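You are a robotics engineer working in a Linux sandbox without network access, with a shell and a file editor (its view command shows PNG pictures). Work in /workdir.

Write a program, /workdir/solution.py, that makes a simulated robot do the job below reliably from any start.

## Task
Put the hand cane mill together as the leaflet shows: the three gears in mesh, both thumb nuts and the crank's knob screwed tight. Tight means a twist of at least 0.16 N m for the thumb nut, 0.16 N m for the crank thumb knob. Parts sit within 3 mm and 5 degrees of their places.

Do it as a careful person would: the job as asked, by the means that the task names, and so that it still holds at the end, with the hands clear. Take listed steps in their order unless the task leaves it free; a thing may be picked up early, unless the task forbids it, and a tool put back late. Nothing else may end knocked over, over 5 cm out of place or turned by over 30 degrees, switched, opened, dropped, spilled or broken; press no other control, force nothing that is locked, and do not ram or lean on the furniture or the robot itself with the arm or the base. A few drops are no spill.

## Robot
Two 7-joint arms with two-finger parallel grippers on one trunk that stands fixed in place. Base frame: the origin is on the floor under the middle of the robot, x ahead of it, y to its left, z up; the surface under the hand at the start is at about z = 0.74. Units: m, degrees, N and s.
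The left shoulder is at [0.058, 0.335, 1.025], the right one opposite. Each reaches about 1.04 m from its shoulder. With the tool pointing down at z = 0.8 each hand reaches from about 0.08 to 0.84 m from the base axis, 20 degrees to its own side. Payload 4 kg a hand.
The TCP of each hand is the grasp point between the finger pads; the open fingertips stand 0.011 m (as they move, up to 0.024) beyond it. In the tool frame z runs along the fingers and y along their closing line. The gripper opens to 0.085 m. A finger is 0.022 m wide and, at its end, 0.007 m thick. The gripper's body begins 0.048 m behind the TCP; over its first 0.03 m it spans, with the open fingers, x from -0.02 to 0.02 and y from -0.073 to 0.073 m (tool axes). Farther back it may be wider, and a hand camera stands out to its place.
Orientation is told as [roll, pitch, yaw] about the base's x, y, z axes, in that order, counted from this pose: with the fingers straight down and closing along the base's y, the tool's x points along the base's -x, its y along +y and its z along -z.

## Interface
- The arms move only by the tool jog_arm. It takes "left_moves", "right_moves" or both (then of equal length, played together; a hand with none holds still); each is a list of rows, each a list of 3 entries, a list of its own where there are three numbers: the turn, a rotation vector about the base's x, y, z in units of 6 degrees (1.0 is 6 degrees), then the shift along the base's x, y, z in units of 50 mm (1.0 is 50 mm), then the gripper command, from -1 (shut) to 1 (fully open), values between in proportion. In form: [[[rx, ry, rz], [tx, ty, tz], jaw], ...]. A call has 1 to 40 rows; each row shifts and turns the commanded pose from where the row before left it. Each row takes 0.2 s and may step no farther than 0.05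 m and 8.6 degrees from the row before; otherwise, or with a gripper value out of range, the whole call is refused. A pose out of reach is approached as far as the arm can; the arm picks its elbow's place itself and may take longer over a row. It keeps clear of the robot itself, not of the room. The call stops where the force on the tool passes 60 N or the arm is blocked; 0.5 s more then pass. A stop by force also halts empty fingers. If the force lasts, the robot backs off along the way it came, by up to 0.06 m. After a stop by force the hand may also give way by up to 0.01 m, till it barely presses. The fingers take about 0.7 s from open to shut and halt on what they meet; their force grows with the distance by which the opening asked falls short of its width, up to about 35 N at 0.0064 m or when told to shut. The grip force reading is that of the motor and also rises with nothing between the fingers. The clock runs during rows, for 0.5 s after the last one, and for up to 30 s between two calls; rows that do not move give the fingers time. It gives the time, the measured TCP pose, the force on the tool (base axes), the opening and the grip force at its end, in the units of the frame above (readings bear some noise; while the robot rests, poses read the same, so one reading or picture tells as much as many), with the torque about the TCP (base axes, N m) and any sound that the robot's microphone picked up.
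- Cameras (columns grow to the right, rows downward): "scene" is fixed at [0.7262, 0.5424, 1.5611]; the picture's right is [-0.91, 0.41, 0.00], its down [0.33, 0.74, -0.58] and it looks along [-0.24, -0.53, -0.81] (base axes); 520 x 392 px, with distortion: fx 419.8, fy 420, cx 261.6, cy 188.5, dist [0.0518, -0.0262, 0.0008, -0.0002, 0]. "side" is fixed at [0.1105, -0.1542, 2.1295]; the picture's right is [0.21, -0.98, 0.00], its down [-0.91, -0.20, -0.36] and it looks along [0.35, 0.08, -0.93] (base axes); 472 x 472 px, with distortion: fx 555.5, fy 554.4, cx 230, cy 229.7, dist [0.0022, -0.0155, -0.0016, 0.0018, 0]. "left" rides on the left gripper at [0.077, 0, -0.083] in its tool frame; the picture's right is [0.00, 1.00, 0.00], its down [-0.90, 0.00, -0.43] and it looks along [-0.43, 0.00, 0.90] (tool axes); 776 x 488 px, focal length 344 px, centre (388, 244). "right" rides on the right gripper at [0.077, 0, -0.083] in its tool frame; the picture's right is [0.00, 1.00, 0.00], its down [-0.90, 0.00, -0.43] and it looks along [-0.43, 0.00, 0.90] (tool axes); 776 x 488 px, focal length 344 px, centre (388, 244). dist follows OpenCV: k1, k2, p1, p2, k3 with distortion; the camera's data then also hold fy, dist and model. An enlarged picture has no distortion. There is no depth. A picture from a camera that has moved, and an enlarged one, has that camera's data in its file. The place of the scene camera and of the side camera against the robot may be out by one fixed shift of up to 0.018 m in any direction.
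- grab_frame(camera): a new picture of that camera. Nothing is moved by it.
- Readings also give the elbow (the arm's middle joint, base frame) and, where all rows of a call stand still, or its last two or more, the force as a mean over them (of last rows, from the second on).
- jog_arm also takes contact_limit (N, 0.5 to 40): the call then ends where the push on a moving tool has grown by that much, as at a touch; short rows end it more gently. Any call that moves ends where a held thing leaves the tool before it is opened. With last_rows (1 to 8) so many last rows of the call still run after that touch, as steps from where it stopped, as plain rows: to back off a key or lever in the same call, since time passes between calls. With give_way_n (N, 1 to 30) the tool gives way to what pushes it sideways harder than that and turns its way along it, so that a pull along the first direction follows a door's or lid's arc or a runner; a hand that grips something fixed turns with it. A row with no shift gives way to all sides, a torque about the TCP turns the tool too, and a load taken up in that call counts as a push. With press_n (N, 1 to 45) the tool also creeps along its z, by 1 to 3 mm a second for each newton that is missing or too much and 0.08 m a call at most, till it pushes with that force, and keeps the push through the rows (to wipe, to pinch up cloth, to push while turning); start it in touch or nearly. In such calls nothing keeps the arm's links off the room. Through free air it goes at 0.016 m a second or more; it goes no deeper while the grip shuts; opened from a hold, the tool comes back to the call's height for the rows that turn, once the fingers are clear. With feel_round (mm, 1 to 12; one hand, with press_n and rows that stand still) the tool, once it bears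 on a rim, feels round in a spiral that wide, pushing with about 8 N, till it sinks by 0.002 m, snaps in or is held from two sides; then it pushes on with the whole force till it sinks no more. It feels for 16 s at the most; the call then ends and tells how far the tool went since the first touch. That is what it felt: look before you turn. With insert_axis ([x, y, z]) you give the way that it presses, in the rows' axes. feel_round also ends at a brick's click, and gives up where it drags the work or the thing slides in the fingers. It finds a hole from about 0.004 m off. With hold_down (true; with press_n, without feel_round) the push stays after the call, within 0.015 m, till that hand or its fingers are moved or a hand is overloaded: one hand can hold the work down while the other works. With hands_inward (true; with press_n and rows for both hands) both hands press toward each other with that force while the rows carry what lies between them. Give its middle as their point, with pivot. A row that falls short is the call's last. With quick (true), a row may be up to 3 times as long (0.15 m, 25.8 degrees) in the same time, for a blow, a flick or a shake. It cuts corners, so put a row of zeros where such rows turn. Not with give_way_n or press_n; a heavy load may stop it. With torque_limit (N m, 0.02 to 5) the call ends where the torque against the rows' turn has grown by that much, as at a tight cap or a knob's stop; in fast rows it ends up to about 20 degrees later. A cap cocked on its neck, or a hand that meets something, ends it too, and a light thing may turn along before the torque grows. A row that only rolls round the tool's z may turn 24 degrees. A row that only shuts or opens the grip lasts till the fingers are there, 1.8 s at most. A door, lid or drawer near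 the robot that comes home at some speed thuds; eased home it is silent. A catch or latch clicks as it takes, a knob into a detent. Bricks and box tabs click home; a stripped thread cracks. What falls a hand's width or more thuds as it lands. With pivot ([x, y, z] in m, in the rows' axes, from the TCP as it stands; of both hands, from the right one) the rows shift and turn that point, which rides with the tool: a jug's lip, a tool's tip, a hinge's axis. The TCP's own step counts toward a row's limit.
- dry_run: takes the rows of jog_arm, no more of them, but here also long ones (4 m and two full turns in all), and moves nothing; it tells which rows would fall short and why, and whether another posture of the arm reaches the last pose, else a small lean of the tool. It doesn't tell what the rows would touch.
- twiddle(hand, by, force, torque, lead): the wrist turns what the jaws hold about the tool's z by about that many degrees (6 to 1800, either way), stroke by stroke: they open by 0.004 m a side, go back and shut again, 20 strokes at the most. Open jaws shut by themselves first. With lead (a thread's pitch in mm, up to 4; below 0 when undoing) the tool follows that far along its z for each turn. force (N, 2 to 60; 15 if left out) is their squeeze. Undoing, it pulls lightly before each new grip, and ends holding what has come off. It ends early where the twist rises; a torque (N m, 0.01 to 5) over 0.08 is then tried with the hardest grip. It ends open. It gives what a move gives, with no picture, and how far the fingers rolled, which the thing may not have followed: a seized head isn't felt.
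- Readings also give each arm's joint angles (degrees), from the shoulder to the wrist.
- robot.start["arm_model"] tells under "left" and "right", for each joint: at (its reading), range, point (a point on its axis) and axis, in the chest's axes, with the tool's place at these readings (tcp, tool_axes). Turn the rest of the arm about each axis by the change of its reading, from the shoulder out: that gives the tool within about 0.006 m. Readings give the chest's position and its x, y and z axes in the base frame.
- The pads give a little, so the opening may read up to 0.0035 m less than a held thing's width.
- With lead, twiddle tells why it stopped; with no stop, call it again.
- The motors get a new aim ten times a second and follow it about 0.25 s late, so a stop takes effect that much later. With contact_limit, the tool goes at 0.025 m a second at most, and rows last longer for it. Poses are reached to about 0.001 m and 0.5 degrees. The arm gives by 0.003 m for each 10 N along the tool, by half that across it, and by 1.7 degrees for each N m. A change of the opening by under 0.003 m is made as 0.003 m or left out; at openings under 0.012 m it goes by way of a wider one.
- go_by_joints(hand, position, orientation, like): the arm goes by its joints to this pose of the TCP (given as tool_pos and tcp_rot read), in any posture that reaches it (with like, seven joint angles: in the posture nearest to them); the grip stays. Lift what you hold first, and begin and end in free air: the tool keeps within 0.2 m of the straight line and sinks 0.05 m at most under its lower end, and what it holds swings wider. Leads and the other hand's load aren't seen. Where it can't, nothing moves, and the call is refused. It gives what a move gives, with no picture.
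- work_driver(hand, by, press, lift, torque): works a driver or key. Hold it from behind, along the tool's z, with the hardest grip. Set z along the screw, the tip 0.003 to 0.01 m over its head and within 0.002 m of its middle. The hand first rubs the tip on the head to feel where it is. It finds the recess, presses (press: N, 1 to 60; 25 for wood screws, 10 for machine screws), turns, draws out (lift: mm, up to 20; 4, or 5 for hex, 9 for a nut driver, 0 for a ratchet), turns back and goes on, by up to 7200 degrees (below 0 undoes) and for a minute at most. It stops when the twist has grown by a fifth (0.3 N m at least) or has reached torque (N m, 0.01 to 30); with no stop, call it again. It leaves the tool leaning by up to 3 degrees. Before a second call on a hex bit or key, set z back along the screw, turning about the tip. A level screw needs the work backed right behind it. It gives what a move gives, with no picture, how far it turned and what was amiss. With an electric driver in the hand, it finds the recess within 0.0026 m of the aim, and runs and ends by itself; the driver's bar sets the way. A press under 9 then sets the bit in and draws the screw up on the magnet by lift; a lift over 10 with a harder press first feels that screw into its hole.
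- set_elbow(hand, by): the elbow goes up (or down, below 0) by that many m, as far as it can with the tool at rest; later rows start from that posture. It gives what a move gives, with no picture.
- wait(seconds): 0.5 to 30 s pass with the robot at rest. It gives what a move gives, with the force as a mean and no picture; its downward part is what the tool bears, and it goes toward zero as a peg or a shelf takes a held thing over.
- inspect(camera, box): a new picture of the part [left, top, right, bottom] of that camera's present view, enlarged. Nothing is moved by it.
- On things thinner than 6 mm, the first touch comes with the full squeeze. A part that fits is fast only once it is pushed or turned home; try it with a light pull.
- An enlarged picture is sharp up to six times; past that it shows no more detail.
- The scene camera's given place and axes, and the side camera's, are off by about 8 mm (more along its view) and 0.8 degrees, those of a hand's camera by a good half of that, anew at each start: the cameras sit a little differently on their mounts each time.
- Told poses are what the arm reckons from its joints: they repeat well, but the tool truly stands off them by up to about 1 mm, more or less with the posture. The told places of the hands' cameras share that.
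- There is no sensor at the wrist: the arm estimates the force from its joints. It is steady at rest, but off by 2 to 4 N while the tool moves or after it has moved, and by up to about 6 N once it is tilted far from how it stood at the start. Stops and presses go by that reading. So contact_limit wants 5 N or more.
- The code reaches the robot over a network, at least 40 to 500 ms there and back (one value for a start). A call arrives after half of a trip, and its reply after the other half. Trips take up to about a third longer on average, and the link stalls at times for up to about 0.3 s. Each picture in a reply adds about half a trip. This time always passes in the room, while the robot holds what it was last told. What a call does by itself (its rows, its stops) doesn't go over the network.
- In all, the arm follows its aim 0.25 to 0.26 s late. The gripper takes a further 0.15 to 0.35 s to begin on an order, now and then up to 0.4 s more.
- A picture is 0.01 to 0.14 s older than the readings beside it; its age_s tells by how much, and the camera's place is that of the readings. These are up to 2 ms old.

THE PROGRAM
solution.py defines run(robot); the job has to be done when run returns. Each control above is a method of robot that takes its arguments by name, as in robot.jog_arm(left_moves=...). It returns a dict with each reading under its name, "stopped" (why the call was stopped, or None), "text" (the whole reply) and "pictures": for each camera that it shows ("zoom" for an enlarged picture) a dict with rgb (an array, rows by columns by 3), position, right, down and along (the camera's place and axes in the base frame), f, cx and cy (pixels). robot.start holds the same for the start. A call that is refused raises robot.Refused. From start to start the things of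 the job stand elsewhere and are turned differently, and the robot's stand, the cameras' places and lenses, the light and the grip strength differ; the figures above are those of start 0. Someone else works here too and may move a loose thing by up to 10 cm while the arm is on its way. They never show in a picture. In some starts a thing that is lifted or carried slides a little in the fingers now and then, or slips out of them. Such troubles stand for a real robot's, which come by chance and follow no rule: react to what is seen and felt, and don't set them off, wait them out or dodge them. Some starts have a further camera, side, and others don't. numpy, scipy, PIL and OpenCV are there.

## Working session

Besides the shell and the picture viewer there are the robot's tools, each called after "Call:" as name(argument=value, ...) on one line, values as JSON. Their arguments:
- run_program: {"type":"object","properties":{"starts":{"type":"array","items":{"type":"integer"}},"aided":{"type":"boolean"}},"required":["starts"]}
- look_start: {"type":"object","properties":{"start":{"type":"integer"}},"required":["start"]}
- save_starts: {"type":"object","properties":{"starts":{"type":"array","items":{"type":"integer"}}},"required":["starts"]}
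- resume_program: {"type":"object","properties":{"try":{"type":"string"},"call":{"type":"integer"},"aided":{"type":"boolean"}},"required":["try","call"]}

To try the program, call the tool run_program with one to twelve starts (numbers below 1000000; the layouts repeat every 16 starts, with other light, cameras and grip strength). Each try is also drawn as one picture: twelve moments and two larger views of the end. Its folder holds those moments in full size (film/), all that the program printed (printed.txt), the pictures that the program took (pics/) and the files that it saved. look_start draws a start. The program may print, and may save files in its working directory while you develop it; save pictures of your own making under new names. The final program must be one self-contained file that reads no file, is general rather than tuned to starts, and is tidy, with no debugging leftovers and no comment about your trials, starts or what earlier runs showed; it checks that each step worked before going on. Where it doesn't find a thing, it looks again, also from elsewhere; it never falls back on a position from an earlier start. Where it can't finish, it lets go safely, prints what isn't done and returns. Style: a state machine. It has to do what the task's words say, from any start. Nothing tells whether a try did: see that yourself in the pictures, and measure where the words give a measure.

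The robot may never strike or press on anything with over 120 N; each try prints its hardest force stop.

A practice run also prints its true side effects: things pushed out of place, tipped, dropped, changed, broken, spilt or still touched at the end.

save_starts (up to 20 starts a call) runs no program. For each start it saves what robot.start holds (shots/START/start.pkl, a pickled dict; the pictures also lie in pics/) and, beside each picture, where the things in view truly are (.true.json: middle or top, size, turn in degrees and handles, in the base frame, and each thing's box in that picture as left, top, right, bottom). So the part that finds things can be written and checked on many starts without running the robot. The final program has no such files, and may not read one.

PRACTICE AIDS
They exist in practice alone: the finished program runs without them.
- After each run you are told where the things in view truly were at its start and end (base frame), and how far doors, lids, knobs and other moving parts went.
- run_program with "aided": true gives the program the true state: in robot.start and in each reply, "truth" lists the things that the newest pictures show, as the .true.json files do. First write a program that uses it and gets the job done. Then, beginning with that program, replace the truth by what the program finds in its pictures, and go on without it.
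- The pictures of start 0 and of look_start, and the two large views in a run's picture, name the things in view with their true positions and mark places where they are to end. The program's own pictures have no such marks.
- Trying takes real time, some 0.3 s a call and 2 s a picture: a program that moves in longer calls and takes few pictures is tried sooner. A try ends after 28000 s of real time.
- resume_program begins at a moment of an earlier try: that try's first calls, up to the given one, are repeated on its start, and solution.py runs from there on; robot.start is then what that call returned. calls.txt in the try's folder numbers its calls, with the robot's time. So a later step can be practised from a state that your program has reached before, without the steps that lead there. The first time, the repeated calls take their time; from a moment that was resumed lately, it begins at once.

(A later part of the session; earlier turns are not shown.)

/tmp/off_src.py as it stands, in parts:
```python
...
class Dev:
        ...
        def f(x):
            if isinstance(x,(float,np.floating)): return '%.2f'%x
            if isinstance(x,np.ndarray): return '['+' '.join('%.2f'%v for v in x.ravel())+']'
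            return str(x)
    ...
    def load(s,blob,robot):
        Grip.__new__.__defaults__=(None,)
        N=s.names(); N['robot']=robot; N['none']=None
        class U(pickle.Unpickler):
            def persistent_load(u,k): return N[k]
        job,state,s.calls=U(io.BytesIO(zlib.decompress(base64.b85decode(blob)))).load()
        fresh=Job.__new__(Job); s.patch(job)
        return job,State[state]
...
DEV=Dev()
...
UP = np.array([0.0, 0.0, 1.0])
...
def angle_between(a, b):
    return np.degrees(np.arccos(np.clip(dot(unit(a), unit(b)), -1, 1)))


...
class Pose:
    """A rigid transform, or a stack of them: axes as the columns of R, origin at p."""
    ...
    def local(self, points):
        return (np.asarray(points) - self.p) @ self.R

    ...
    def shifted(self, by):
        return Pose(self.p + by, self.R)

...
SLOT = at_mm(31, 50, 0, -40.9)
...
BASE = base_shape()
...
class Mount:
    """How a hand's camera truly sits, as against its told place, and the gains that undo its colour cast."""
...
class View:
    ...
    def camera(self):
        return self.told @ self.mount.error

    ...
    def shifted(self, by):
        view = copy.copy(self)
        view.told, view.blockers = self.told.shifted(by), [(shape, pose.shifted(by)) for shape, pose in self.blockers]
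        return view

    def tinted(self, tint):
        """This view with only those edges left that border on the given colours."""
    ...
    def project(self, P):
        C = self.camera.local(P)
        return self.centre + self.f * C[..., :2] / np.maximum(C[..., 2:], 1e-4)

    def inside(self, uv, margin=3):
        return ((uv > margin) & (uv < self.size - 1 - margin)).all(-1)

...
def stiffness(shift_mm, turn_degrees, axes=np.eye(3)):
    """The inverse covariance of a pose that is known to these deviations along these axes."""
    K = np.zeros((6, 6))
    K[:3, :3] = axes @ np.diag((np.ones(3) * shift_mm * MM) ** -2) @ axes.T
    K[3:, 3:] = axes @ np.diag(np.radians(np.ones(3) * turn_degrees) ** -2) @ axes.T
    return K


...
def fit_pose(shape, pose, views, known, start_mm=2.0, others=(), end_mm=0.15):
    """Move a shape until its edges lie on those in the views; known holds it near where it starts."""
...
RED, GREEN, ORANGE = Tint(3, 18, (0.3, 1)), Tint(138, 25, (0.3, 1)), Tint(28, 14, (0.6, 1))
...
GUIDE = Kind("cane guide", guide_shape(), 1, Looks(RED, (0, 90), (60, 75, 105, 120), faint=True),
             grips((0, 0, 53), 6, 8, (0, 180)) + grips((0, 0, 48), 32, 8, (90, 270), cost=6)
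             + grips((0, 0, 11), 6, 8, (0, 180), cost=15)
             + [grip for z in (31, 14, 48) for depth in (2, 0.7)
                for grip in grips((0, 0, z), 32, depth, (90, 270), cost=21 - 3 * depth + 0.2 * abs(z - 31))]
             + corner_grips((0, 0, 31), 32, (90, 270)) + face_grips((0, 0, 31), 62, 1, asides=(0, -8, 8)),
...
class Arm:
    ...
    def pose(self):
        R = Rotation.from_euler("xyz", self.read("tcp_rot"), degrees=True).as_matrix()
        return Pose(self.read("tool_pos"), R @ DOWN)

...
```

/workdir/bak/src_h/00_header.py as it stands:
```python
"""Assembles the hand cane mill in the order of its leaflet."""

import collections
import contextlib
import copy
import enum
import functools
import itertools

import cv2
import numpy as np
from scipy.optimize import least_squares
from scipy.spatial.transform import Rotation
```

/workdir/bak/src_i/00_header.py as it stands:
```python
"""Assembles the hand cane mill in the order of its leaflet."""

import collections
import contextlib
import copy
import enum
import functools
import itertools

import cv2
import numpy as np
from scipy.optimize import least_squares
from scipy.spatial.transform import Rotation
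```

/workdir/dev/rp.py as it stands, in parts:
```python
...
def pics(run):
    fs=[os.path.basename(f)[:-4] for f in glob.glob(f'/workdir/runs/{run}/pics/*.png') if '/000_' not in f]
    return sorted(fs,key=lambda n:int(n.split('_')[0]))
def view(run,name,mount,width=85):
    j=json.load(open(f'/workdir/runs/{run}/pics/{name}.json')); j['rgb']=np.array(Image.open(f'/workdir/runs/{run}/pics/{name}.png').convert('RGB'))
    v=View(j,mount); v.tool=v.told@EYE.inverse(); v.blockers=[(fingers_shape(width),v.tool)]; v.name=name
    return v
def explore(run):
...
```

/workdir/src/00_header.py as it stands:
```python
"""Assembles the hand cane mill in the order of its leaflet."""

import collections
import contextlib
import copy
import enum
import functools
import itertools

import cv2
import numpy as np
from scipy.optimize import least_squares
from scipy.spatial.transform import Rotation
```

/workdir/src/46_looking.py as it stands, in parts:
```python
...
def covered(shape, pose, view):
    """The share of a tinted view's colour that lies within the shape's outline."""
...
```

```bash
cd /workdir && cat src/44_planning.py
```

```text
# ---------------------------------------------------------------- planning moves and grips

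STANDOFF = 80 * MM
HOVER = 12 * MM
PASSING_COST = 45
REGRIPPING_COST = 300

Placing = collections.namedtuple("Placing", "cost tool drop")
Taking = collections.namedtuple("Taking", "cost arm part grip")
Meeting = collections.namedtuple("Meeting", "cost grip pose")
NOWHERE = Placing(np.inf, None, 0)


def swept(width, poses):
    return np.vstack([pose(gripper_shape(min(width, FULL_OPENING)).skin) for pose in poses])


def lean_cost(tool):
    lean = angle_between(tool.axis, -UP)
    return np.where(lean < 70, 0.5 * lean + 1.5 * np.maximum(lean - 40, 0), np.inf)


def cheapest(bounds, evaluate, limit=np.inf, tries=400):
    """The best result of evaluate(index), trying the lowest bounds first while they can still win."""
    best = None
    for index in np.argsort(bounds)[:tries]:
        if bounds[index] >= limit:
            break
        result = evaluate(int(index))
        if result and result.cost < limit:
            best, limit = result, result.cost
    return best


def within_reach(arm, tool):
    """The tool pose, drawn level toward the shoulder as far as the reach asks for."""
    inward = unit((arm.shoulder - tool.p) * [1, 1, 0])
    for _ in range(40):
        if arm.posture(tool)[0] > 0.01:
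            break
        tool = tool.shifted(0.005 * inward)
    return tool


def most_upright(arm, tool, pivot):
    """The tool pose, swung about the pivot as near to straight down as the reach allows."""
    poses = between(tool, tool.turned(shortest_turn(tool.axis, -UP), pivot), np.linspace(1, 0, 21))
    return poses[int(np.argmax(np.minimum(arm.posture(poses)[0], 8 * MM)))]


def routes(scene, arm, goal):
    """Free ways to the goal, the lowest first: up, across and down again."""
    start, skin, things = arm.aim, arm.skin, scene.things(arm.load) + [arm.other.body]

    def room(a, b, extra_roll=0):
        P = np.vstack([pose(skin) for pose in leg(a, b, 0.015, 6.0, extra_roll, eased=False)])
        return np.array([thing.distance(P) for thing in things])

    def via(tool, height):
        return within_reach(arm, tool.raised(max(height - tool.p[2], 0)))

    low, high = sorted((start.p[2], goal.p[2]))
    leaving = np.minimum(room(start, start) - MM, 0)
    for height in [low, *np.arange(max(low + 0.02, high - 0.06), high + 0.3, 0.025)]:
        first, second = (start, goal) if height == low else (via(start, height), via(goal, height))
        extra_roll = arm.unwinding(first, second)
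        if (all(room(first, second, extra_roll) > 20 * MM) and all(room(start, first) > leaving)
                and all(room(second, goal) > 0)):
            pace = (0.035, 7.0) if arm.load else (0.045, 8.0)
            yield leg(start, first, *pace) + leg(first, second, *pace, extra_roll) + leg(second, goal, *pace)


def travel(scene, arm, goal):
    distance, angle = arm.pose.gap(goal)
    if distance < 8 * MM and angle < 3:
        return arm.move(goal)
    for path in itertools.islice(routes(scene, arm, goal), 3):
        if arm.can_follow(path):
            return arm.follow(path)
    arm.shunned.append(goal)
    raise NoWay(f"the {arm.name} arm finds no way there")


def viewpoints(arm, target, distances, leans, aside=0.0):
    """Tool poses that aim the camera at the target, with the lean of the line of sight."""
    cameras = []
    for distance, lean, heading, roll in itertools.product(distances, leans, range(0, 360, 30), range(0, 360, 30)):
        if lean > 0 or heading == 0:
            R = turn(turn_z(heading)[1], lean) @ DOWN @ turn_z(roll)
            cameras.append(Pose(target - R[:, 2] * distance, R @ turn((1, 0, 0), -aside)))
    return Pose.stack(cameras) @ arm.eye.inverse()


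class Planner:
    """Finds the grips and tool poses that bring a part to its seat."""

    def __init__(self, scene, step):
        self.scene, self.step, self.kind = scene, step, step.kind
        self.seat = scene.base @ step.seat
        self.seats = Pose.stack([self.seat.spun(a) for a in range(0, 360, step.period or 15)])
        self.keying = scene.keying(self.seat) if step.kind in KEYED else 0.0
        self.checked = {}

    # ---- placing

    def placing_strain(self, arm, tools):
        entering = tools.turned(turn_z(self.keying), self.seat.p).raised(self.step.entry * MM + HOVER)
        return lean_cost(tools) + np.maximum(arm.strain(tools), arm.strain(entering)) + self.step_cost(tools)

    def step_cost(self, tools):
        if self.kind in THREADED:
            lean = angle_between(tools.axis, -UP)
            return np.where(lean < 10.5, 4 * lean, np.inf)
        return 0

    def placing_room(self, part, tool, width):
        """The cost of the crowding at the seat, and from how high the part has to be let go."""
        key = width, tuple(np.round(tool.p * 2000)), tuple(np.round(tool.R[:, 1:].ravel() * 100))
        if key not in self.checked:
            options = []
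            for drop in sorted({0, self.kind.drop / 2, self.kind.drop}):
                low = tool.raised(drop * MM)
                down = swept(width, [low.raised(h * self.step.entry * MM) for h in (0, 0.3, 0.6, 1)])
                away = swept(width + 2 * LETTING_GO, [low.backed(d * STANDOFF) for d in (0, 0.2, 0.5, 1)])
                options.append((crowding(np.vstack([down, away]), self.scene.things(part)) + drop, drop))
                if options[-1][0] < drop + 3:
                    break
            self.checked[key] = min(options)
        return self.checked[key]

    def placing(self, arm, part, hold, width, limit=np.inf):
        """The best way for this arm to seat the part as it holds it."""
        if self.kind in THREADED and np.hypot(*hold(part.shape.middle)[:2]) > 4.5 * MM:
            return NOWHERE
        tools = self.seats @ hold.inverse()
        strains = self.placing_strain(arm, tools)

        def evaluate(k):
            cost, drop = self.placing_room(part, tools[k], width)
            return Placing(strains[k] + cost, tools[k], drop * MM)

        return cheapest(strains, evaluate, limit) or NOWHERE

    def placing_bounds(self, arm):
        if (arm, "bounds") not in self.checked:
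            tools = self.seats[:, None] @ self.kind.holds.inverse()
            self.checked[arm, "bounds"] = self.placing_strain(arm, tools).min(0)
        return self.checked[arm, "bounds"]

    # ---- taking

    def taking_bounds(self, arm, part):
        tools = part.pose @ self.kind.tools
        strains = [arm.strain(pose) for pose in (tools, tools.backed(STANDOFF), tools.raised(30 * MM))]
        return self.kind.costs + lean_cost(tools) + np.max(strains, 0) + self.sag(tools, part.pose)

    def sag(self, tools, poses):
        """A cost for how hard a heavy part's weight twists it about the closing line."""
        if not self.kind.heavy:
            return 0
        lever = (poses @ at_mm(z=47)).p - (tools @ at_mm(z=12)).p
        return 2500 * np.maximum(np.abs(dot(np.cross(lever, UP), tools.R[..., 1])) - 0.008, 0)

    def taking(self, arm, part, index, cost):
        """The grip with its crowding added to the cost, the jaws opened less where room is short."""
        if not self.kind.admits(index):
            return Taking(np.inf, arm, part, None)
        grip, things, options = self.kind.grips[index], self.scene.things(part), []
        tool = part.pose @ grip.tool
        if grip.cost < MAKESHIFT:
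            out = swept(grip.width, [tool.raised(h * MM) for h in (0, 15, 35)])
        else:
            out = np.vstack([part.pose(part.shape.skin) - tool.axis * d * STANDOFF for d in (0.3, 0.5, 0.7, 1)])
        for room, penalty in ((SIDE_ROOM, 0), (LEAST_SIDE_ROOM, 25)):
            if not options or options[0].cost > cost + penalty:
                grip = grip._replace(opening=int(grip.width + 2 * room))
                toward = swept(grip.opening, [tool.backed(d * STANDOFF) for d in (0, 0.2, 0.5, 1)])
                near = crowding(np.vstack([toward, out]), things, 0.2)
                options.append(Taking(cost + penalty + near, arm, part, grip))
        return min(options, key=lambda option: option.cost)

    def direct(self, arm, part, limit):
        """The best grip with which this arm both takes and seats the part."""
        bounds = self.taking_bounds(arm, part)

        def evaluate(k):
            grip = self.kind.grips[k]
            cost = bounds[k] + self.placing(arm, part, grip.hold, grip.width, limit - bounds[k]).cost
            return cost < limit and self.taking(arm, part, k, cost)

        return cheapest(bounds + self.placing_bounds(arm), evaluate, limit, 1500)

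    # ---- passing a part from hand to hand

    def final_grips(self, arm, part):
        """The grips with which this arm can seat the part, with their costs, the best first."""
        if arm not in self.checked:
            bounds, found = self.kind.costs + self.placing_bounds(arm), []
            for k in np.argsort(bounds)[:min(np.isfinite(bounds).sum(), 500)]:
                grip = self.kind.grips[k]
                cost = grip.cost + self.placing(arm, part, grip.hold, grip.width).cost
                if np.isfinite(cost) and self.kind.admits(int(k)):
                    found.append((cost, grip))
            self.checked[arm] = sorted(found, key=lambda entry: entry[0])
        return self.checked[arm]

    def meeting(self, giver, part, hold, width, limit=np.inf):
        """Where and how the other hand best takes the part from the giver."""
        held_by = Thing(gripper_shape(width), hold.inverse(), 2.0)
        opened = Thing(gripper_shape(min(width + 2 * LETTING_GO, FULL_OPENING)), hold.inverse(), 2.0)
        options = self.final_grips(giver.other, part)

        def evaluate(k):
            cost, grip = options[k]
            toward = swept(grip.opening, [grip.tool.backed(d * STANDOFF) for d in (0, 0.3, 1)])
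            cost += crowding(toward, [held_by])
            if cost < limit:
                cost += crowding(swept(grip.width, [grip.tool]), [opened])
            place = cost < limit and self.meeting_place(giver, part, hold, width, grip)
            return place and Meeting(cost + place.cost, grip, place.pose)

        return cheapest([cost for cost, _ in options], evaluate, limit)

    def meeting_place(self, giver, part, hold, width, grip):
        tools = meeting_tools(giver.side).shifted(self.scene.base.p * [1, 0, 1])
        poses = tools @ hold
        takers = poses @ grip.tool
        costs = 100 * (tools.p[:, 2] - self.scene.base.p[2]) + self.sag(tools, poses) + self.sag(takers, poses)
        for arm, stack in ((giver, tools), (giver.other, takers)):
            costs = costs + np.maximum(arm.strain(stack), arm.strain(stack.backed(STANDOFF)))
            costs = costs + 0.5 * np.maximum(angle_between(stack.axis, -UP) - 75, 0)

        def evaluate(k):
            P = np.vstack([swept(w, [tool, tool.backed(STANDOFF)])
                           for w, tool in ((width, tools[k]), (grip.opening, takers[k]))]
                          + [poses[k](part.shape.skin)])
            free = all(thing.distance(P) > 25 * MM for thing in self.scene.things(part))
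            return free and Meeting(costs[k] - 10, grip, poses[k])

        return cheapest(costs - 10, evaluate, tries=40)

    def relayed(self, arm, part, limit):
        """The best grip with which this arm takes the part to pass it on."""
        options = limit > PASSING_COST and self.final_grips(arm.other, part)
        if not options:
            return None
        bounds = self.taking_bounds(arm, part) + PASSING_COST
        takings = [self.taking(arm, part, int(k), bounds[k]) for k in np.argsort(bounds)[:300]
                   if bounds[k] + options[0][0] < limit]

        def evaluate(k):
            cost, _, _, grip = takings[k]
            meeting = self.meeting(arm, part, grip.hold, grip.width, limit - cost)
            return meeting and Taking(cost + meeting.cost, arm, part, grip)

        return cheapest([taking.cost + options[0][0] + 10 for taking in takings], evaluate, limit, 14)

    def anyhow(self, arm, part, limit):
        """The best grip with which this arm takes the part to set it down in a better place."""
        bounds = self.taking_bounds(arm, part) + REGRIPPING_COST
        return cheapest(bounds, lambda k: self.taking(arm, part, k, bounds[k]), limit, 1500)

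    def best_taking(self, arms, parts):
        best = None
        for plan, part, arm in itertools.product((self.direct, self.relayed, self.anyhow), parts, arms):
            best = plan(arm, part, best.cost if best else 3 * REGRIPPING_COST) or best
        return best


def in_the_way(scene, arms, step, part):
    """The loose part that keeps the hands from this one, if there is one."""
    def distance(other):
        return np.linalg.norm(other.middle - part.middle)

    for other in sorted(scene.without(part).loose(*KINDS), key=distance)[:4]:
        planner = Planner(scene.without(other), step)
        if any(planner.anyhow(arm, part, 2 * REGRIPPING_COST) for arm in arms):
            return other
    return None


def setting_down(scene, arm):
    """A tool pose that rests the arm's load on a free place, upright if that can be."""
    part, kind = arm.load, arm.load.kind
    x, y = np.meshgrid(np.arange(-300, 0, 30), np.arange(-300, 360, 30))
    spots = np.column_stack([x.ravel(), y.ravel(), np.where(x.ravel() > BOARD_TOP.x[0], BOARD_TOP.z, TABLE_TOP.z)])
    spots = scene.base(spots[np.abs(spots[:, 0] - BOARD_TOP.x[0]) > kind.shape.radius / MM + 5] * MM)
    upper = [thing for thing in scene.things(part) if thing not in (scene.table, scene.board)]
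    room = -scene.depth(spots + UP * 10 * MM, upper) - kind.shape.radius
    spots, room = spots[room > 15 * MM], room[room > 15 * MM]
    rests = [attitudes(kind, tilt)[0].spun(spin) for tilt in kind.looks.rests
             for spin in (range(0, 360, 30) if tilt % 180 and kind.period != 180 else (0,))]
    penalties = np.repeat([40 * (rest.tilt > 1) for rest in rests] + [150], 12)
    rests = [at_mm(yaw=yaw) @ rest for rest in rests + [resting(kind.shape, part.pose.R)] for yaw in range(0, 360, 30)]
    tools = Pose.stack(rests) @ arm.hold.inverse()
    tools = Pose(tools.p + spots[:, None], np.broadcast_to(tools.R, (len(spots), *tools.R.shape)))
    costs = (lean_cost(tools) + np.maximum(arm.strain(tools), arm.strain(tools.backed(STANDOFF)))
             + penalties + 600 * np.maximum(0.08 - room, 0)[:, None] + 60 * np.abs(spots[:, 1:2] - scene.base.p[1]))

    def evaluate(k):
        tool = tools[np.unravel_index(k, costs.shape)]
        P = swept(arm.span + 2 * LETTING_GO, [tool.backed(d * STANDOFF) for d in (0, 0.5, 1)])
        cost = min(crowding(P + UP * drop * MM, scene.things(part)) + 10 * drop for drop in (0, 3, 8))
        return Placing(costs.flat[k] + cost, tool, 0)

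    return cheapest(costs.ravel(), evaluate, tries=1500) or NOWHERE


def pressing(scene, arm, bush, top):
    """A tool pose that sets the shut fingertips flat on the top of a bush."""
    tools = Pose.stack([Pose(top, turn_z(yaw) @ turn((0, 1, 0), pitch) @ DOWN).backed(tip_reach(0) * MM)
                        for yaw in ALL_ROUND for pitch in (0, 4, -4)])
    bounds = (20 * lean_cost(tools) + np.maximum(arm.strain(tools), arm.strain(tools.backed(STANDOFF)))
              + 0.05 * angle_between(tools.R[..., 0], arm.pose.R[:, 0]))

    def evaluate(k):
        P = swept(0, [tools[k].raised(d * STANDOFF) for d in (0, 0.2, 0.5)])
        return Placing(bounds[k] + crowding(P, scene.things(bush)), tools[k], 0)

    return cheapest(bounds, evaluate) or NOWHERE


def peeking(arm, tool, target):
    """The tool pose, moved aside as far as its camera needs to see the target past the load."""
    P = Pose(target)(Rod(10, -12, 8).skin(5 * MM))

    def cost(pose):
        eye, blockers = pose(arm.eye.p), [(arm.load.shape, pose @ arm.hold), (fingers_shape(arm.width), pose)]
        hidden = np.any([shape.hides(place.local(P), place.local(eye)) for shape, place in blockers], 0)
        return 100 * hidden.mean() + 200 * tool.gap(pose)[0] + min(arm.strain(pose), 1000) / 4

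    asides = itertools.product((0, -30), (0, 25, -25, 50, -50))
    return min((within_reach(arm, tool.shifted(tool.R[:, :2] @ aside * [MM, MM, 0])) for aside in asides), key=cost)


def steadying(scene, arm, crank, knob_seat):
    """A tool pose that pinches the crank's counterweight, clear of the hand that turns the knob."""
    options = grips((*COUNTERWEIGHT, 14), 31, 7, pitches=(-90, -80, -70, -60, 60, 70, 80, 90))
    tools = crank.pose @ Pose.stack([grip.tool for grip in options])
    things = scene.things(crank) + [Thing(TURNING_HAND, knob_seat, 6)]
    across = 0.5 * np.abs(angle_between(tools.R[..., 1], crank.pose.R[:, 1]) - 90)
    bounds = across + np.maximum(arm.strain(tools), arm.strain(tools.backed(STANDOFF)))

    def evaluate(k):
        P = swept(31 + 2 * SIDE_ROOM, [tools[k].backed(d * STANDOFF) for d in (0, 0.3, 1)])
        return Placing(bounds[k] + crowding(P, things), tools[k], 0)

    return cheapest(bounds, evaluate) or NOWHERE


@functools.lru_cache(maxsize=None)
def meeting_tools(side):
    """Poses in which a hand may hold a part out to the other, before the base and above its top."""
    spots = list(itertools.product((-0.22, -0.15), (-0.08, 0.04), (0.11, 0.16, 0.22)))
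    turns = [turn_z(side * heading) @ turn((1, 0, 0), -side * lean) @ DOWN @ turn_z(roll)
             for heading in (0, 30) for lean in range(0, 91, 15) for roll in range(0, 360, 30)]
    return Pose.stack([Pose(spot, R) for spot in spots for R in turns])
```

```bash
cd /workdir && sed -n 150,298p src/10_geometry.py; head -30 runs/030_start145/calls.txt; cat dev/t76.py | head -40
```

```text
    def distance(self, P):
        Q = self.frame.local(P)
        q = np.maximum(self.low - Q, Q - self.high)
        return np.linalg.norm(np.maximum(q, 0), axis=-1) + np.minimum(q.max(-1), 0)

    def span(self, P, rays):
        t0, t1 = slab_span(self.frame.local(P), rays @ self.frame.R, self.low, self.high)
        return t0.max(1), t1.min(1)

    def skin(self, step):
        ticks = [np.linspace(a, b, 2 + int((b - a) / step)) for a, b in zip(self.low, self.high)]
        grid = np.stack(np.meshgrid(*ticks), -1).reshape(-1, 3)
        return self.frame(grid[((grid == self.low) | (grid == self.high)).any(1)])


class Shape:
    """A rigid thing: solids that hide and collide, and the edges that a camera sees of it."""

    def __init__(self, spacing=1.5):
        self.spacing = spacing
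        self.solids, self.voids, self.walls = [], [], []
        self.points, self.tangents = np.zeros((0, 3)), np.zeros((0, 3))

    def count(self, length):
        return max(2, int(round(length / self.spacing)))

    def add_edge(self, points, tangents):
        self.points = np.vstack([self.points, points * MM])
        self.tangents = np.vstack([self.tangents, np.broadcast_to(tangents, points.shape)])

    def line(self, a, b):
        a, b = np.array(a, float), np.array(b, float)
        n = self.count(np.linalg.norm(b - a))
        self.add_edge(a + np.outer((np.arange(n) + 0.5) / n, b - a), unit(b - a))

    def loop(self, corners):
        for a, b in zip(corners, np.roll(corners, -1, axis=0)):
            self.line(a, b)

    def ring(self, radius, z, at=(0, 0), sparse=1):
        n = max(12, self.count(2 * np.pi * radius / sparse))
        a = np.linspace(0, 2 * np.pi, n, endpoint=False)
        c, s = np.cos(a), np.sin(a)
        self.add_edge(np.column_stack([at[0] + radius * c, at[1] + radius * s, np.full(n, z)]),
                      np.column_stack([-s, c, np.zeros(n)]))

    def wall(self, radius, z0, z1, at=(0, 0)):
        """A round wall, which shows as two lines that depend on the viewpoint."""
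        n = self.count(z1 - z0)
        heights = z0 + (z1 - z0) * (np.arange(n) + 0.5) / n
        self.walls.append((np.array(at) * MM, radius * MM, heights * MM))

    def rod(self, radius, z0, z1, at=(0, 0), rings=(0, 1)):
        self.solids.append(Rod(radius, z0, z1, at))
        self.wall(radius, z0, z1, at)
        for end in rings:
            self.ring(radius, (z0, z1)[end], at)

    def bore(self, radius, z0, z1, at=(0, 0), rings=(0, 1)):
        self.voids.append(Rod(radius, z0 - 0.05, z1 + 0.05, at))
        for end in rings:
            self.ring(radius, (z0, z1)[end], at)

    def rectangle(self, x, y, z, frame=None):
        corners = np.array([[x[0], y[0], z], [x[1], y[0], z], [x[1], y[1], z], [x[0], y[1], z]])
        corners = (frame or Pose())(corners * MM) / MM
        self.loop(corners)
        return corners

    def block(self, x, y, z, frame=None):
        self.solids.append(Block(x, y, z, frame))
        for a, b in zip(self.rectangle(x, y, z[0], frame), self.rectangle(x, y, z[1], frame)):
            self.line(a, b)

    def edges(self, eye):
        """Edge points and their directions as seen from eye, hidden ones included."""
        points, tangents = [self.points], [self.tangents]
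        for at, radius, heights in self.walls:
            d = eye[:2] - at
            if np.hypot(*d) < 1.2 * radius:
                continue
            for side in (-1, 1):
                a = np.arctan2(d[1], d[0]) + side * np.arccos(radius / np.hypot(*d))
                xy = at + radius * np.array([np.cos(a), np.sin(a)])
                points.append(np.column_stack([np.tile(xy, (len(heights), 1)), heights]))
                tangents.append(np.tile(UP, (len(heights), 1)))
        return np.vstack(points), np.vstack(tangents)

    def hides(self, P, eye, graze=0.5 * MM):
        """Which of the points P this shape hides from eye."""
        rays, reach = unit(eye - P), np.linalg.norm(eye - P, axis=1)
        gaps = [void.span(P, rays) for void in self.voids]
        hidden = np.zeros(len(P), bool)
        for solid in self.solids:
            t0, t1 = solid.span(P, rays)
            t0, t1 = np.maximum(t0, 0), np.minimum(t1, reach)
            if not (t1 - t0 > graze).any():
                continue
            for a, b in gaps:
                t0 = np.where((a <= t0 + 0.1 * MM) & (b > a), np.maximum(t0, b), t0)
                t1 = np.where((b >= t1 - 0.1 * MM) & (b > a), np.minimum(t1, a), t1)
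            hidden |= t1 - t0 > graze
        return hidden

    def distance(self, P):
        return np.min([solid.distance(P) for solid in self.solids], axis=0)

    def skin(self):
        return np.vstack([solid.skin(5 * MM) for solid in self.solids])

    def hull(self):
        return np.vstack([solid.skin(60 * MM) for solid in self.solids])

    def middle(self):
        return (self.hull.min(0) + self.hull.max(0)) / 2

    def flesh(self):
        """Some points a little inside, where its colour shows."""
        return self.middle + 0.8 * (self.skin[::1 + len(self.skin) // 60] - self.middle)

    def radius(self):
        return np.linalg.norm(self.hull - self.middle, axis=1).max()


class Assembly(Shape):
    """Shapes that stand fixed to one another, seen as one."""

    def __init__(self, members):
        super().__init__()
        self.members = members

    def edges(self, eye):
        found = [(pose, *shape.edges(pose.local(eye))) for shape, pose in self.members]
        return (np.vstack([pose(points) for pose, points, _ in found]),
                np.vstack([tangents @ pose.R.T for pose, _, tangents in found]))

    def hides(self, P, eye):
        return np.any([shape.hides(pose.local(P), pose.local(eye)) for shape, pose in self.members], 0)

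    def hull(self):
        return np.vstack([pose(shape.hull) for shape, pose in self.members])


1 0.1 s dry_run
2 8.7 s jog_arm
3 9.9 s jog_arm
4 10.1 s dry_run
5 15.3 s jog_arm
6 15.4 s grab_frame
7 18.9 s jog_arm
8 19.0 s inspect
9 20.3 s jog_arm
10 20.5 s dry_run
11 23.3 s jog_arm
12 23.4 s inspect
13 23.8 s dry_run
14 28.8 s jog_arm
15 28.9 s inspect
16 29.3 s dry_run
17 35.9 s jog_arm
18 36.0 s inspect
19 36.4 s dry_run
20 40.8 s jog_arm
21 40.9 s inspect
22 41.5 s dry_run
23 47.7 s jog_arm
24 47.8 s grab_frame
25 48.0 s dry_run
26 50.7 s jog_arm
27 50.8 s grab_frame
28 51.0 s dry_run
29 54.8 s jog_arm
30 54.9 s grab_frame
# recover synthetic slides
from off import *
import off,time
DEV.log=lambda *a:None
K={k.name:k for k in KINDS}
S=pickle.load(open('/workdir/dev/held.pkl','rb'))
def load(o):
    j=json.load(open(o['pic'][:-3]+'json')); j['rgb']=np.array(Image.open(o['pic']).convert('RGB'))
    m=Mount(); m.error=Pose(*o['err']); m.gains=o['gains']; tool=Pose(*o['tool'])
    v=View(j,m,[(fingers_shape(o['width']),tool)]); v.told.p=o['eye']
    return v,tool,tool@Pose(*o['hold'])
def err(kind,a,b):
    e=np.linalg.norm(a.p-b.p)/MM; t=angle_between(a.axis,b.axis); return e,t
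def test(fns,names=None,per=16,slide=(4,8),seed=0):
    rng=np.random.default_rng(seed); G=collections.defaultdict(list)
    for o in S: G[o['kind']].append(o)
    for name,os_ in G.items():
        if names and name not in names: continue
        R=[]; T=np.zeros(len(fns))
        for i in rng.permutation(len(os_))[:per]:
            o=os_[i]; v,tool,true=load(o); kind=K[name]; cl=tool.R[:,1]
            true=fit_pose(kind.shape,true,[v.tinted(kind.looks.edge_tint)],stiffness(0.3,0.3),0.5).pose
            down=unit(-UP+cl*dot(cl,UP)+0.05*tool.axis)
            prior=true.shifted(-down*rng.uniform(*slide)*MM+rng.normal(0,0.3*MM,3)).turned(turn(cl,rng.normal(0,1.2 if slide[1] else 0.3)),tool((0,0,0.01)))
            r=[]
            for k,fn in enumerate(fns):
                t=time.process_time(); f=fn(Part(kind,prior),tool,v); T[k]+=time.process_time()-t
                r.append(err(kind,f.pose if f.support>0.3 else prior,true))
            R.append(r)
            if any(e>2.5 or t>3 for e,t in r[-1:]): print('     bad',o['run'],o['call'],o['width'],np.round(r,1).tolist())
        R=np.array(R); print(name,len(R),'bad(>2.5mm|3deg)',((R[...,0]>2.5)|(R[...,1]>3)).sum(0),'gross(>9mm|6deg)',((R[...,0]>9)|(R[...,1]>6)).sum(0),'median',np.median(R,0).round(2).tolist(),'s',T/len(R),flush=True)
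if __name__=='__main__':
    test([refit_held],per=24)
```

```bash
cd /workdir && cat > dev/t82.py <<'E'
# calibrations of the 030 runs
from off import *
import rp
DEV.log=lambda *a:None
C={}
for run in sys.argv[1:]:
    base,views,mounts,bias,rest=rp.explore(run)
    pickle.dump(((base.p,base.R),{k:(m.error.p,m.error.R,m.gains) for k,m in mounts.items()},bias),open(f'/tmp/cal_{run}.pkl','wb'))
    print(run,base.p,base.yaw,flush=True)
E
cd dev && (python3 t82.py 030_start144 030_start145 030_start146 030_start147 > /tmp/o1 2>&1 & python3 t82.py 030_start149 030_start151 030_start153 030_start158 > /tmp/o2 2>&1; wait); cat /tmp/o1 /tmp/o2
```

```text
030_start144 [ 0.68  -0.129  0.771] 0.01803118512126958
030_start145 [ 0.73 -0.13  0.77] 0.0007549853913707623
030_start146 [ 0.631 -0.181  0.77 ] -0.013633759228297931
030_start147 [ 0.628 -0.128  0.77 ] 0.11870289142031153
030_start149 [ 0.628 -0.179  0.77 ] 0.08883530014656109
030_start151 [ 0.628 -0.28   0.769] 0.11292581065675408
030_start153 [ 0.628 -0.179  0.771] 0.03336445574887396
030_start158 [ 0.628 -0.181  0.77 ] 0.1292367767069988
```

```bash
cd /workdir && cat runs/030_start144/pics/414_zoom.json; echo; cat runs/030_start144/pics/315_left.json; cat dev/devlib.py
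```

```text
{"position": [0.7683, -0.0051, 1.0344], "right": [-0.4034, -0.7117, 0.575], "down": [-0.8699, 0.4933, 0.0005], "along": [-0.284, -0.5, -0.8181], "f": 569.0, "cx": 408.2, "cy": 240.9, "age_s": 0.072}
{"position": [0.7688, 0.0147, 1.0192], "right": [-0.5153, -0.8389, -0.1753], "down": [-0.8402, 0.4542, 0.2961], "along": [-0.1688, 0.3, -0.9389], "f": 343.5, "cx": 388.0, "cy": 244.0, "age_s": 0.068}# ---- development aids
import pickle, time, io, base64, zlib
class Dev:
    def __init__(s): s.f=None; s.n=0; s.t=0; s.calls=0; s.t0=time.process_time(); s.truth={}; s.stop=99; s.verbose=False; s.states=True
    def log(s,*a):
        if s.f is None: s.f=open('log.txt','w')
        def f(x):
            if isinstance(x,(float,np.floating)): return '%.2f'%x
            if isinstance(x,np.ndarray): return '['+' '.join('%.2f'%v for v in x.ravel())+']'
            return str(x)
        s.f.write('%d %.0fs '%(s.calls,s.t)+' '.join(map(f,a))+'\n'); s.f.flush()
    def called(s,control,arguments,reply):
        s.calls+=1; s.t=reply.get('t',s.t)
        for t in reply.get('truth',[]): s.truth[t['name'],tuple(t['centre'])]=t
        special=control=='twiddle' or any(k in arguments for k in('press_n','torque_limit','give_way_n'))
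        if special or s.verbose and control=='jog_arm':
            s.log('   text',control,' | '.join(l for l in reply['text'].split('\n') if not l.startswith(('left_','right_','chest','t:','truth')))[:330])
        elif reply.get('stopped') and 'changed by as much' not in str(reply['stopped']): s.log('   stopped',control,str(reply['stopped'])[:200])
        for k in reply:
            if ('sound' in k or 'heard' in k) and reply[k]: s.log('   SOUND',k,reply[k])
        if control=='dry_run' and any('fall short' in k for k in reply): s.log('   dry',reply['text'][:300].replace('\n',' | '))
    def show(s,tag,view,items,others=()):
        im=view.rgb.copy()
        for shape,pose in items:
            for u in view.project(pose(view.visible_edges(shape,pose,others)[0])):
                cv2.circle(im,(int(round(u[0]*8)),int(round(u[1]*8))),5,(255,0,255),-1,cv2.LINE_AA,3)
        cv2.putText(im,'%d %s'%(s.calls,tag),(4,22),0,.75,(255,255,0),2)
        cv2.imwrite('o%04d_%s.jpg'%(s.calls,tag.replace(' ','_')),im[...,::-1],[1,85])
    def joints(s,arm):
        sp,ln,sw,b,r=arm.posture(arm.pose); s.log('   joints',arm.name,arm.read('joint angles'),'model spare',sp*1000,'swivel',sw,'bend',b,'roll',r*arm.side)
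    def names(s):
        N={k:v for k,v in globals().items() if isinstance(v,(type,Shape,Kind,Placing)) and getattr(v,'__module__',__name__)==__name__}
        for k,st in enumerate(STEPS): N['step%d'%k]=st
        for k in KINDS: N['shape '+k.name]=k.shape; N['looks '+k.name]=k.looks
        return N
    def save(s,job,state):
        N={id(v):k for k,v in s.names().items()}
        class P(pickle.Pickler):
            def persistent_id(p,o):
                if o is job.link.robot: return 'robot'
                if isinstance(o,Planner): return None
                if isinstance(o,np.ndarray) and o.dtype==np.uint8 and o.size>1e5: return 'none'
                if isinstance(o,np.ndarray) and o.dtype==np.float32 and o.size>1e5: return 'none'
                return N.get(id(o))
        pl=getattr(job,'planner',None); keep=pl and pl.checked
        if pl: pl.checked={}
        with open('s%04d.pkl'%s.calls,'wb') as f: P(f).dump((job,state.name,s.calls))
        if pl: pl.checked=keep
    def load(s,blob,robot):
        Grip.__new__.__defaults__=(None,)
        N=s.names(); N['robot']=robot; N['none']=None
        class U(pickle.Unpickler):
            def persistent_load(u,k): return N[k]
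        job,state,s.calls=U(io.BytesIO(zlib.decompress(base64.b85decode(blob)))).load()
        fresh=Job.__new__(Job); s.patch(job)
        return job,State[state]
    def patch(s,job): job.planner=job.planner and Planner(job.scene,job.step); job.__dict__.setdefault("clearing",False); job.__dict__.setdefault("stuck",False)
    def enter(s,job,state):
        s.log('==',state.name,job.step.kind.name if job.step and state.name!='CHOOSE' else '','cpu %.0f'%(time.process_time()-s.t0))
        if job.scene and s.states: s.save(job,state)
        if state.name=='CHOOSE' and job.scene and len(job.scene.seated())>=s.stop: raise SystemExit
    def survey(s,views,base,tag='survey'):
        pickle.dump(dict(views=[(cv2.imencode('.png',v.rgb)[1],v.told.p,v.told.R,v.f,v.centre,v.mount.error.p,v.mount.error.R,v.blockers[0][1].p,v.blockers[0][1].R) for v in views],base=(base.p,base.R),truth=list(s.truth.values())),open('%s%04d.pkl'%(tag,s.calls),'wb'))
DEV=Dev()
```

```bash
cd /workdir/dev && cat > t83.py <<'E'
# rating of the seated guide in all zoom pictures up to the bridge
from off import *
import rp
DEV.log=lambda *a:None
def cal(run):
    b,ms,bias=pickle.load(open(f'/tmp/cal_{run}.pkl','rb')); M={}
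    for k,(p,R,g) in ms.items(): M[k]=Mount(); M[k].error=Pose(p,R); M[k].gains=g
    return Pose(*b),M,bias
def best_view(run,n,base,M):
    o=[]
    for k,m in M.items():
        v=rp.view(run,n,m,40); f=fit_pose(BASE,base,[v],stiffness((0.8,0.8,0.5),0.03),1.2); o.append((f.support,k,v.shifted(base.p-f.pose.p)))
    return max(o,key=lambda e:e[0])
if __name__=='__main__':
  for run in sys.argv[1:]:
    base,M,bias=cal(run); seat=base@SLOT; print(run)
    for n in [n for n in rp.pics(run) if n.endswith('zoom') and 140<int(n.split('_')[0])<520]:
        v=rp.view(run,n,M['right'],40)
        if not v.inside(v.project(seat(GUIDE.shape.hull))).all() or v.f>1300: continue
        s,k,v=best_view(run,n,base,M)
        if s<0.2: continue
        v=v.tinted(RED); f=fit_pose(GUIDE.shape,seat,[v],stiffness((0.4,0.4,0.8),(0.7,0.7,5)),1.0)
        d=seat.local(v.camera.p)-GUIDE.shape.middle
        print('  ',n,k,'base %.2f'%s,'face %.0f lean %.0f'%(np.degrees(np.arcsin(d[1]/np.linalg.norm(d))),angle_between(d,UP)),'sup %.2f weak %.2f cov %.2f n %d'%(f.support,f.weakest,covered(GUIDE.shape,f.pose,v),f.count),(f.pose.p-seat.p)*1000,flush=True)
E
(python3 t83.py 030_start144 030_start145 030_start146 > /tmp/o1 2>&1 & python3 t83.py 030_start149 030_start151 030_start153 > /tmp/o2 2>&1; wait); cat /tmp/o1 /tmp/o2
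```

```text
030_start144
   143_zoom right base 0.68 face 1 lean 7 sup 0.47 weak 0.28 cov 0.55 n 215 [ 0.069 -0.291  0.216]
   215_zoom right base 0.64 face 7 lean 7 sup 0.33 weak 0.10 cov 0.42 n 184 [ 0.227 -0.355  0.337]
   256_zoom right base 0.54 face 6 lean 10 sup 0.34 weak 0.08 cov 0.43 n 275 [ 0.114 -0.044  0.157]
   299_zoom left base 0.28 face -22 lean 24 sup 0.10 weak 0.03 cov 0.54 n 436 [ 0.899 -0.355  0.017]
   302_zoom left base 0.32 face -26 lean 30 sup 0.13 weak 0.01 cov 0.54 n 326 [0.057 0.393 0.88 ]
   310_zoom left base 0.33 face -22 lean 22 sup 0.08 weak 0.01 cov 0.53 n 458 [ 0.182 -0.216 -0.192]
   369_zoom left base 0.26 face -10 lean 14 sup 0.18 weak 0.00 cov 0.54 n 292 [-0.454 -0.333 -0.241]
   370_zoom left base 0.27 face -10 lean 13 sup 0.20 weak 0.00 cov 0.52 n 291 [-0.04  -0.034  0.025]
   372_zoom left base 0.28 face -12 lean 17 sup 0.14 weak 0.04 cov 0.56 n 362 [ 0.034 -0.462 -0.303]
   377_zoom left base 0.35 face -11 lean 12 sup 0.19 weak 0.00 cov 0.54 n 246 [0.078 0.065 0.098]
   399_zoom left base 0.25 face -12 lean 17 sup 0.14 weak 0.04 cov 0.62 n 296 [0.221 0.247 0.185]
   400_zoom left base 0.29 face -11 lean 17 sup 0.15 weak 0.06 cov 0.82 n 299 [0.546 1.212 1.052]
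   402_zoom left base 0.24 face -14 lean 21 sup 0.28 weak 0.14 cov 0.80 n 104 [-0.368  0.289  0.332]
   410_zoom left base 0.29 face -12 lean 14 sup 0.11 weak 0.01 cov 0.64 n 299 [-0.716 -0.726 -0.601]
   414_zoom left base 0.32 face 21 lean 21 sup 0.10 weak 0.05 cov 0.26 n 327 [ 0.834  0.092 -1.465]
   477_zoom left base 0.25 face -1 lean 1 sup 0.37 weak 0.07 cov 0.47 n 184 [-1.341 -1.672  0.567]
   491_zoom left base 0.41 face -1 lean 4 sup 0.34 weak 0.09 cov 0.12 n 92 [-0.132 -0.153  0.009]
030_start145
   277_zoom right base 0.53 face 7 lean 13 sup 0.84 weak 0.83 cov 0.56 n 292 [-0.642  0.238 -0.162]
   324_zoom right base 0.48 face -21 lean 24 sup 0.53 weak 0.44 cov 0.70 n 457 [-0.178 -0.713  1.398]
   327_zoom right base 0.45 face -26 lean 30 sup 0.59 weak 0.52 cov 0.75 n 461 [-0.288 -0.761  0.051]
   333_zoom right base 0.48 face -24 lean 25 sup 0.52 weak 0.50 cov 0.88 n 460 [-0.172 -0.824  0.75 ]
   358_zoom left base 0.23 face -10 lean 10 sup 0.28 weak 0.23 cov 0.13 n 178 [0.384 0.018 1.64 ]
   361_zoom left base 0.20 face -12 lean 12 sup 0.59 weak 0.51 cov 0.31 n 184 [-1.039 -0.765 -0.289]
   368_zoom left base 0.24 face -10 lean 14 sup 0.26 weak 0.16 cov 0.70 n 295 [0.007 0.26  0.093]
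   391_zoom left base 0.26 face -9 lean 10 sup 0.02 weak 0.02 cov 0.05 n 134 [-0.037 -0.093 -0.075]
   392_zoom left base 0.21 face -9 lean 10 sup 0.04 weak 0.04 cov 0.19 n 113 [0.219 0.136 0.119]
   394_zoom left base 0.32 face -11 lean 12 sup 0.04 weak 0.03 cov 0.07 n 150 [-0.034 -0.291 -0.277]
   401_zoom left base 0.30 face -6 lean 8 sup 0.35 weak 0.33 cov 0.20 n 171 [-0.034 -0.057  0.012]
030_start146
   145_zoom right base 0.62 face 1 lean 21 sup 0.64 weak 0.51 cov 1.00 n 281 [ 0.401 -0.064  1.053]
   211_zoom right base 0.60 face 11 lean 11 sup 0.79 weak 0.72 cov 0.85 n 186 [-0.343 -0.565  1.139]
   255_zoom right base 0.49 face 12 lean 17 sup 0.75 weak 0.71 cov 0.69 n 329 [-1.236 -0.454 -0.105]
   305_zoom right base 0.46 face -9 lean 16 sup 0.69 weak 0.63 cov 0.86 n 302 [-0.25   1.097  1.877]
   330_zoom left base 0.45 face -12 lean 15 sup 0.74 weak 0.71 cov 0.97 n 303 [0.31  1.068 0.683]
   331_zoom left base 0.47 face -12 lean 15 sup 0.77 weak 0.71 cov 0.97 n 306 [0.392 0.694 0.974]
   333_zoom left base 0.42 face -15 lean 19 sup 0.72 weak 0.64 cov 0.96 n 429 [0.477 1.096 0.229]
   338_zoom left base 0.52 face -12 lean 14 sup 0.74 weak 0.72 cov 0.94 n 248 [0.68  0.52  1.779]
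   377_zoom right base 0.43 face 4 lean 16 sup 0.59 weak 0.58 cov 0.90 n 295 [-0.726  0.716  0.701]
   378_zoom right base 0.42 face 4 lean 16 sup 0.66 weak 0.61 cov 0.92 n 301 [ 1.259 -0.589  1.865]
   380_zoom right base 0.44 face 5 lean 20 sup 0.57 weak 0.46 cov 0.87 n 388 [-0.157  0.174  0.249]
   386_zoom right base 0.45 face 5 lean 16 sup 0.57 weak 0.55 cov 0.95 n 295 [-0.451  0.332  0.567]
   390_zoom right base 0.43 face 23 lean 23 sup 0.47 weak 0.42 cov 0.62 n 375 [ 0.318  0.317 -0.494]
   394_zoom right base 0.40 face -3 lean 36 sup 0.61 weak 0.60 cov 0.99 n 437 [-0.059  0.147  1.   ]
   451_zoom left base 0.37 face -0 lean 4 sup 0.80 weak 0.75 cov 0.82 n 157 [-0.921  0.675  2.428]
030_start149
   142_zoom right base 0.61 face 1 lean 21 sup 0.62 weak 0.57 cov 1.00 n 281 [ 0.951 -0.408  1.912]
   214_zoom right base 0.66 face 11 lean 11 sup 0.83 weak 0.77 cov 0.80 n 185 [-0.259 -0.464  1.08 ]
   275_zoom right base 0.54 face 11 lean 15 sup 0.79 weak 0.75 cov 0.57 n 308 [-0.762 -0.543  0.059]
   358_zoom right base 0.48 face -8 lean 15 sup 0.73 weak 0.69 cov 0.75 n 295 [-0.196  0.926  1.48 ]
   382_zoom left base 0.42 face -11 lean 13 sup 0.76 weak 0.74 cov 0.23 n 249 [0.783 0.841 0.427]
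   383_zoom left base 0.44 face -11 lean 13 sup 0.82 weak 0.75 cov 0.84 n 249 [0.709 0.737 0.64 ]
   385_zoom left base 0.43 face -14 lean 17 sup 0.61 weak 0.59 cov 0.42 n 415 [ 0.104 -0.342 -1.066]
   393_zoom left base 0.45 face -11 lean 11 sup 0.80 weak 0.73 cov 0.82 n 184 [0.454 0.413 3.043]
   415_zoom left base 0.41 face -9 lean 15 sup 0.44 weak 0.26 cov 0.13 n 109 [ 2.12  -0.441 -0.437]
   416_zoom left base 0.45 face -9 lean 15 sup 0.78 weak 0.64 cov 0.81 n 84 [-0.045  1.189  0.443]
   418_zoom left base 0.38 face -11 lean 19 sup 0.20 weak 0.00 cov 0.25 n 33 [-0.843  0.673  0.738]
   425_zoom left base 0.46 face -9 lean 11 sup 0.63 weak 0.50 cov 0.59 n 174 [0.438 0.78  1.484]
   429_zoom left base 0.37 face 23 lean 23 sup 0.59 weak 0.52 cov 0.27 n 318 [0.449 0.295 0.594]
   432_zoom left base 0.35 face -37 lean 37 sup 0.37 weak 0.31 cov 0.66 n 465 [ 0.049 -0.567 -0.161]
   492_zoom left base 0.47 face 1 lean 2 sup 0.86 weak 0.83 cov 0.75 n 126 [0.017 0.047 2.201]
   501_zoom left base 0.36 face 3 lean 3 sup 0.71 weak 0.66 cov 0.67 n 152 [ 0.284 -0.174 -0.391]
030_start151
   144_zoom right base 0.63 face -0 lean 20 sup 0.73 weak 0.56 cov 1.00 n 251 [ 0.147 -0.243  1.54 ]
   211_zoom right base 0.58 face 7 lean 10 sup 0.83 weak 0.81 cov 0.91 n 248 [ 0.294 -0.324  0.502]
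   252_zoom right base 0.51 face 12 lean 16 sup 0.76 weak 0.69 cov 0.74 n 325 [-0.946 -0.577 -0.319]
   300_zoom right base 0.47 face -13 lean 17 sup 0.67 weak 0.63 cov 0.94 n 363 [0.578 0.885 2.886]
   343_zoom right base 0.39 face 3 lean 7 sup 0.78 weak 0.74 cov 0.91 n 215 [ 0.671 -0.145  1.821]
   353_zoom right base 0.43 face 4 lean 8 sup 0.64 weak 0.61 cov 0.94 n 215 [ 0.168 -0.223  1.558]
   375_zoom right base 0.44 face -1 lean 11 sup 0.63 weak 0.52 cov 0.96 n 238 [-0.761 -0.089  2.332]
   376_zoom right base 0.47 face -1 lean 11 sup 0.77 weak 0.75 cov 0.93 n 236 [-0.944 -0.004  1.975]
   378_zoom right base 0.43 face -2 lean 14 sup 0.62 weak 0.53 cov 0.90 n 295 [-0.542 -0.251  2.279]
   384_zoom right base 0.43 face -5 lean 10 sup 0.58 weak 0.55 cov 0.96 n 215 [-0.131  0.203  3.075]
   388_zoom right base 0.45 face -4 lean 36 sup 0.58 weak 0.56 cov 0.97 n 437 [-0.014  0.263  0.793]
   391_zoom right base 0.38 face 22 lean 22 sup 0.53 weak 0.52 cov 0.57 n 373 [ 0.428  0.394 -0.854]
   444_zoom right base 0.35 face 13 lean 15 sup 0.57 weak 0.53 cov 0.87 n 317 [-0.674 -0.519  3.349]
   445_zoom right base 0.44 face 13 lean 15 sup 0.62 weak 0.53 cov 0.87 n 348 [-0.362 -0.056  3.034]
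   447_zoom right base 0.42 face 16 lean 18 sup 0.60 weak 0.59 cov 0.85 n 452 [0.322 0.298 2.405]
   454_zoom right base 0.42 face 16 lean 19 sup 0.68 weak 0.64 cov 0.87 n 452 [0.372 0.368 1.943]
030_start153
   210_zoom right base 0.69 face 9 lean 9 sup 0.90 weak 0.87 cov 0.93 n 184 [-0.103 -0.152  0.688]
   251_zoom right base 0.58 face 10 lean 15 sup 0.79 weak 0.65 cov 0.73 n 298 [-0.404 -0.295 -0.515]
   290_zoom right base 0.54 face 43 lean 46 sup 0.00 weak 0.00 cov 0.97 n 25 [0. 0. 0.]
   304_zoom right base 0.57 face -11 lean 17 sup 0.75 weak 0.74 cov 0.86 n 327 [-0.044  0.96   1.318]
   330_zoom left base 0.34 face 14 lean 85 sup 0.37 weak 0.26 cov 0.07 n 374 [-0.091  0.145  0.319]
   347_zoom right base 0.41 face 5 lean 5 sup 0.91 weak 0.89 cov 0.90 n 184 [0.187 0.204 0.86 ]
   356_zoom right base 0.49 face 6 lean 6 sup 0.87 weak 0.84 cov 0.88 n 184 [0.128 0.02  0.872]
   380_zoom left base 0.48 face -9 lean 15 sup 0.75 weak 0.62 cov 0.72 n 102 [-0.085  1.147  0.866]
   381_zoom left base 0.45 face -9 lean 15 sup 0.83 weak 0.78 cov 1.00 n 103 [0.075 0.804 1.067]
   383_zoom left base 0.27 face -11 lean 19 sup 0.77 weak 0.34 cov 0.96 n 84 [0.924 0.851 0.981]
   388_zoom left base 0.46 face -9 lean 11 sup 0.73 weak 0.66 cov 0.76 n 180 [0.558 0.613 1.064]
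   446_zoom left base 0.44 face 1 lean 2 sup 0.91 weak 0.90 cov 0.81 n 126 [ 0.012 -0.012  1.981]
   454_zoom left base 0.45 face 1 lean 1 sup 0.86 weak 0.84 cov 0.76 n 150 [0.523 0.135 1.472]
   489_zoom right base 0.22 face -1 lean 10 sup 0.32 weak 0.30 cov 0.60 n 260 [0.355 0.065 0.515]
```

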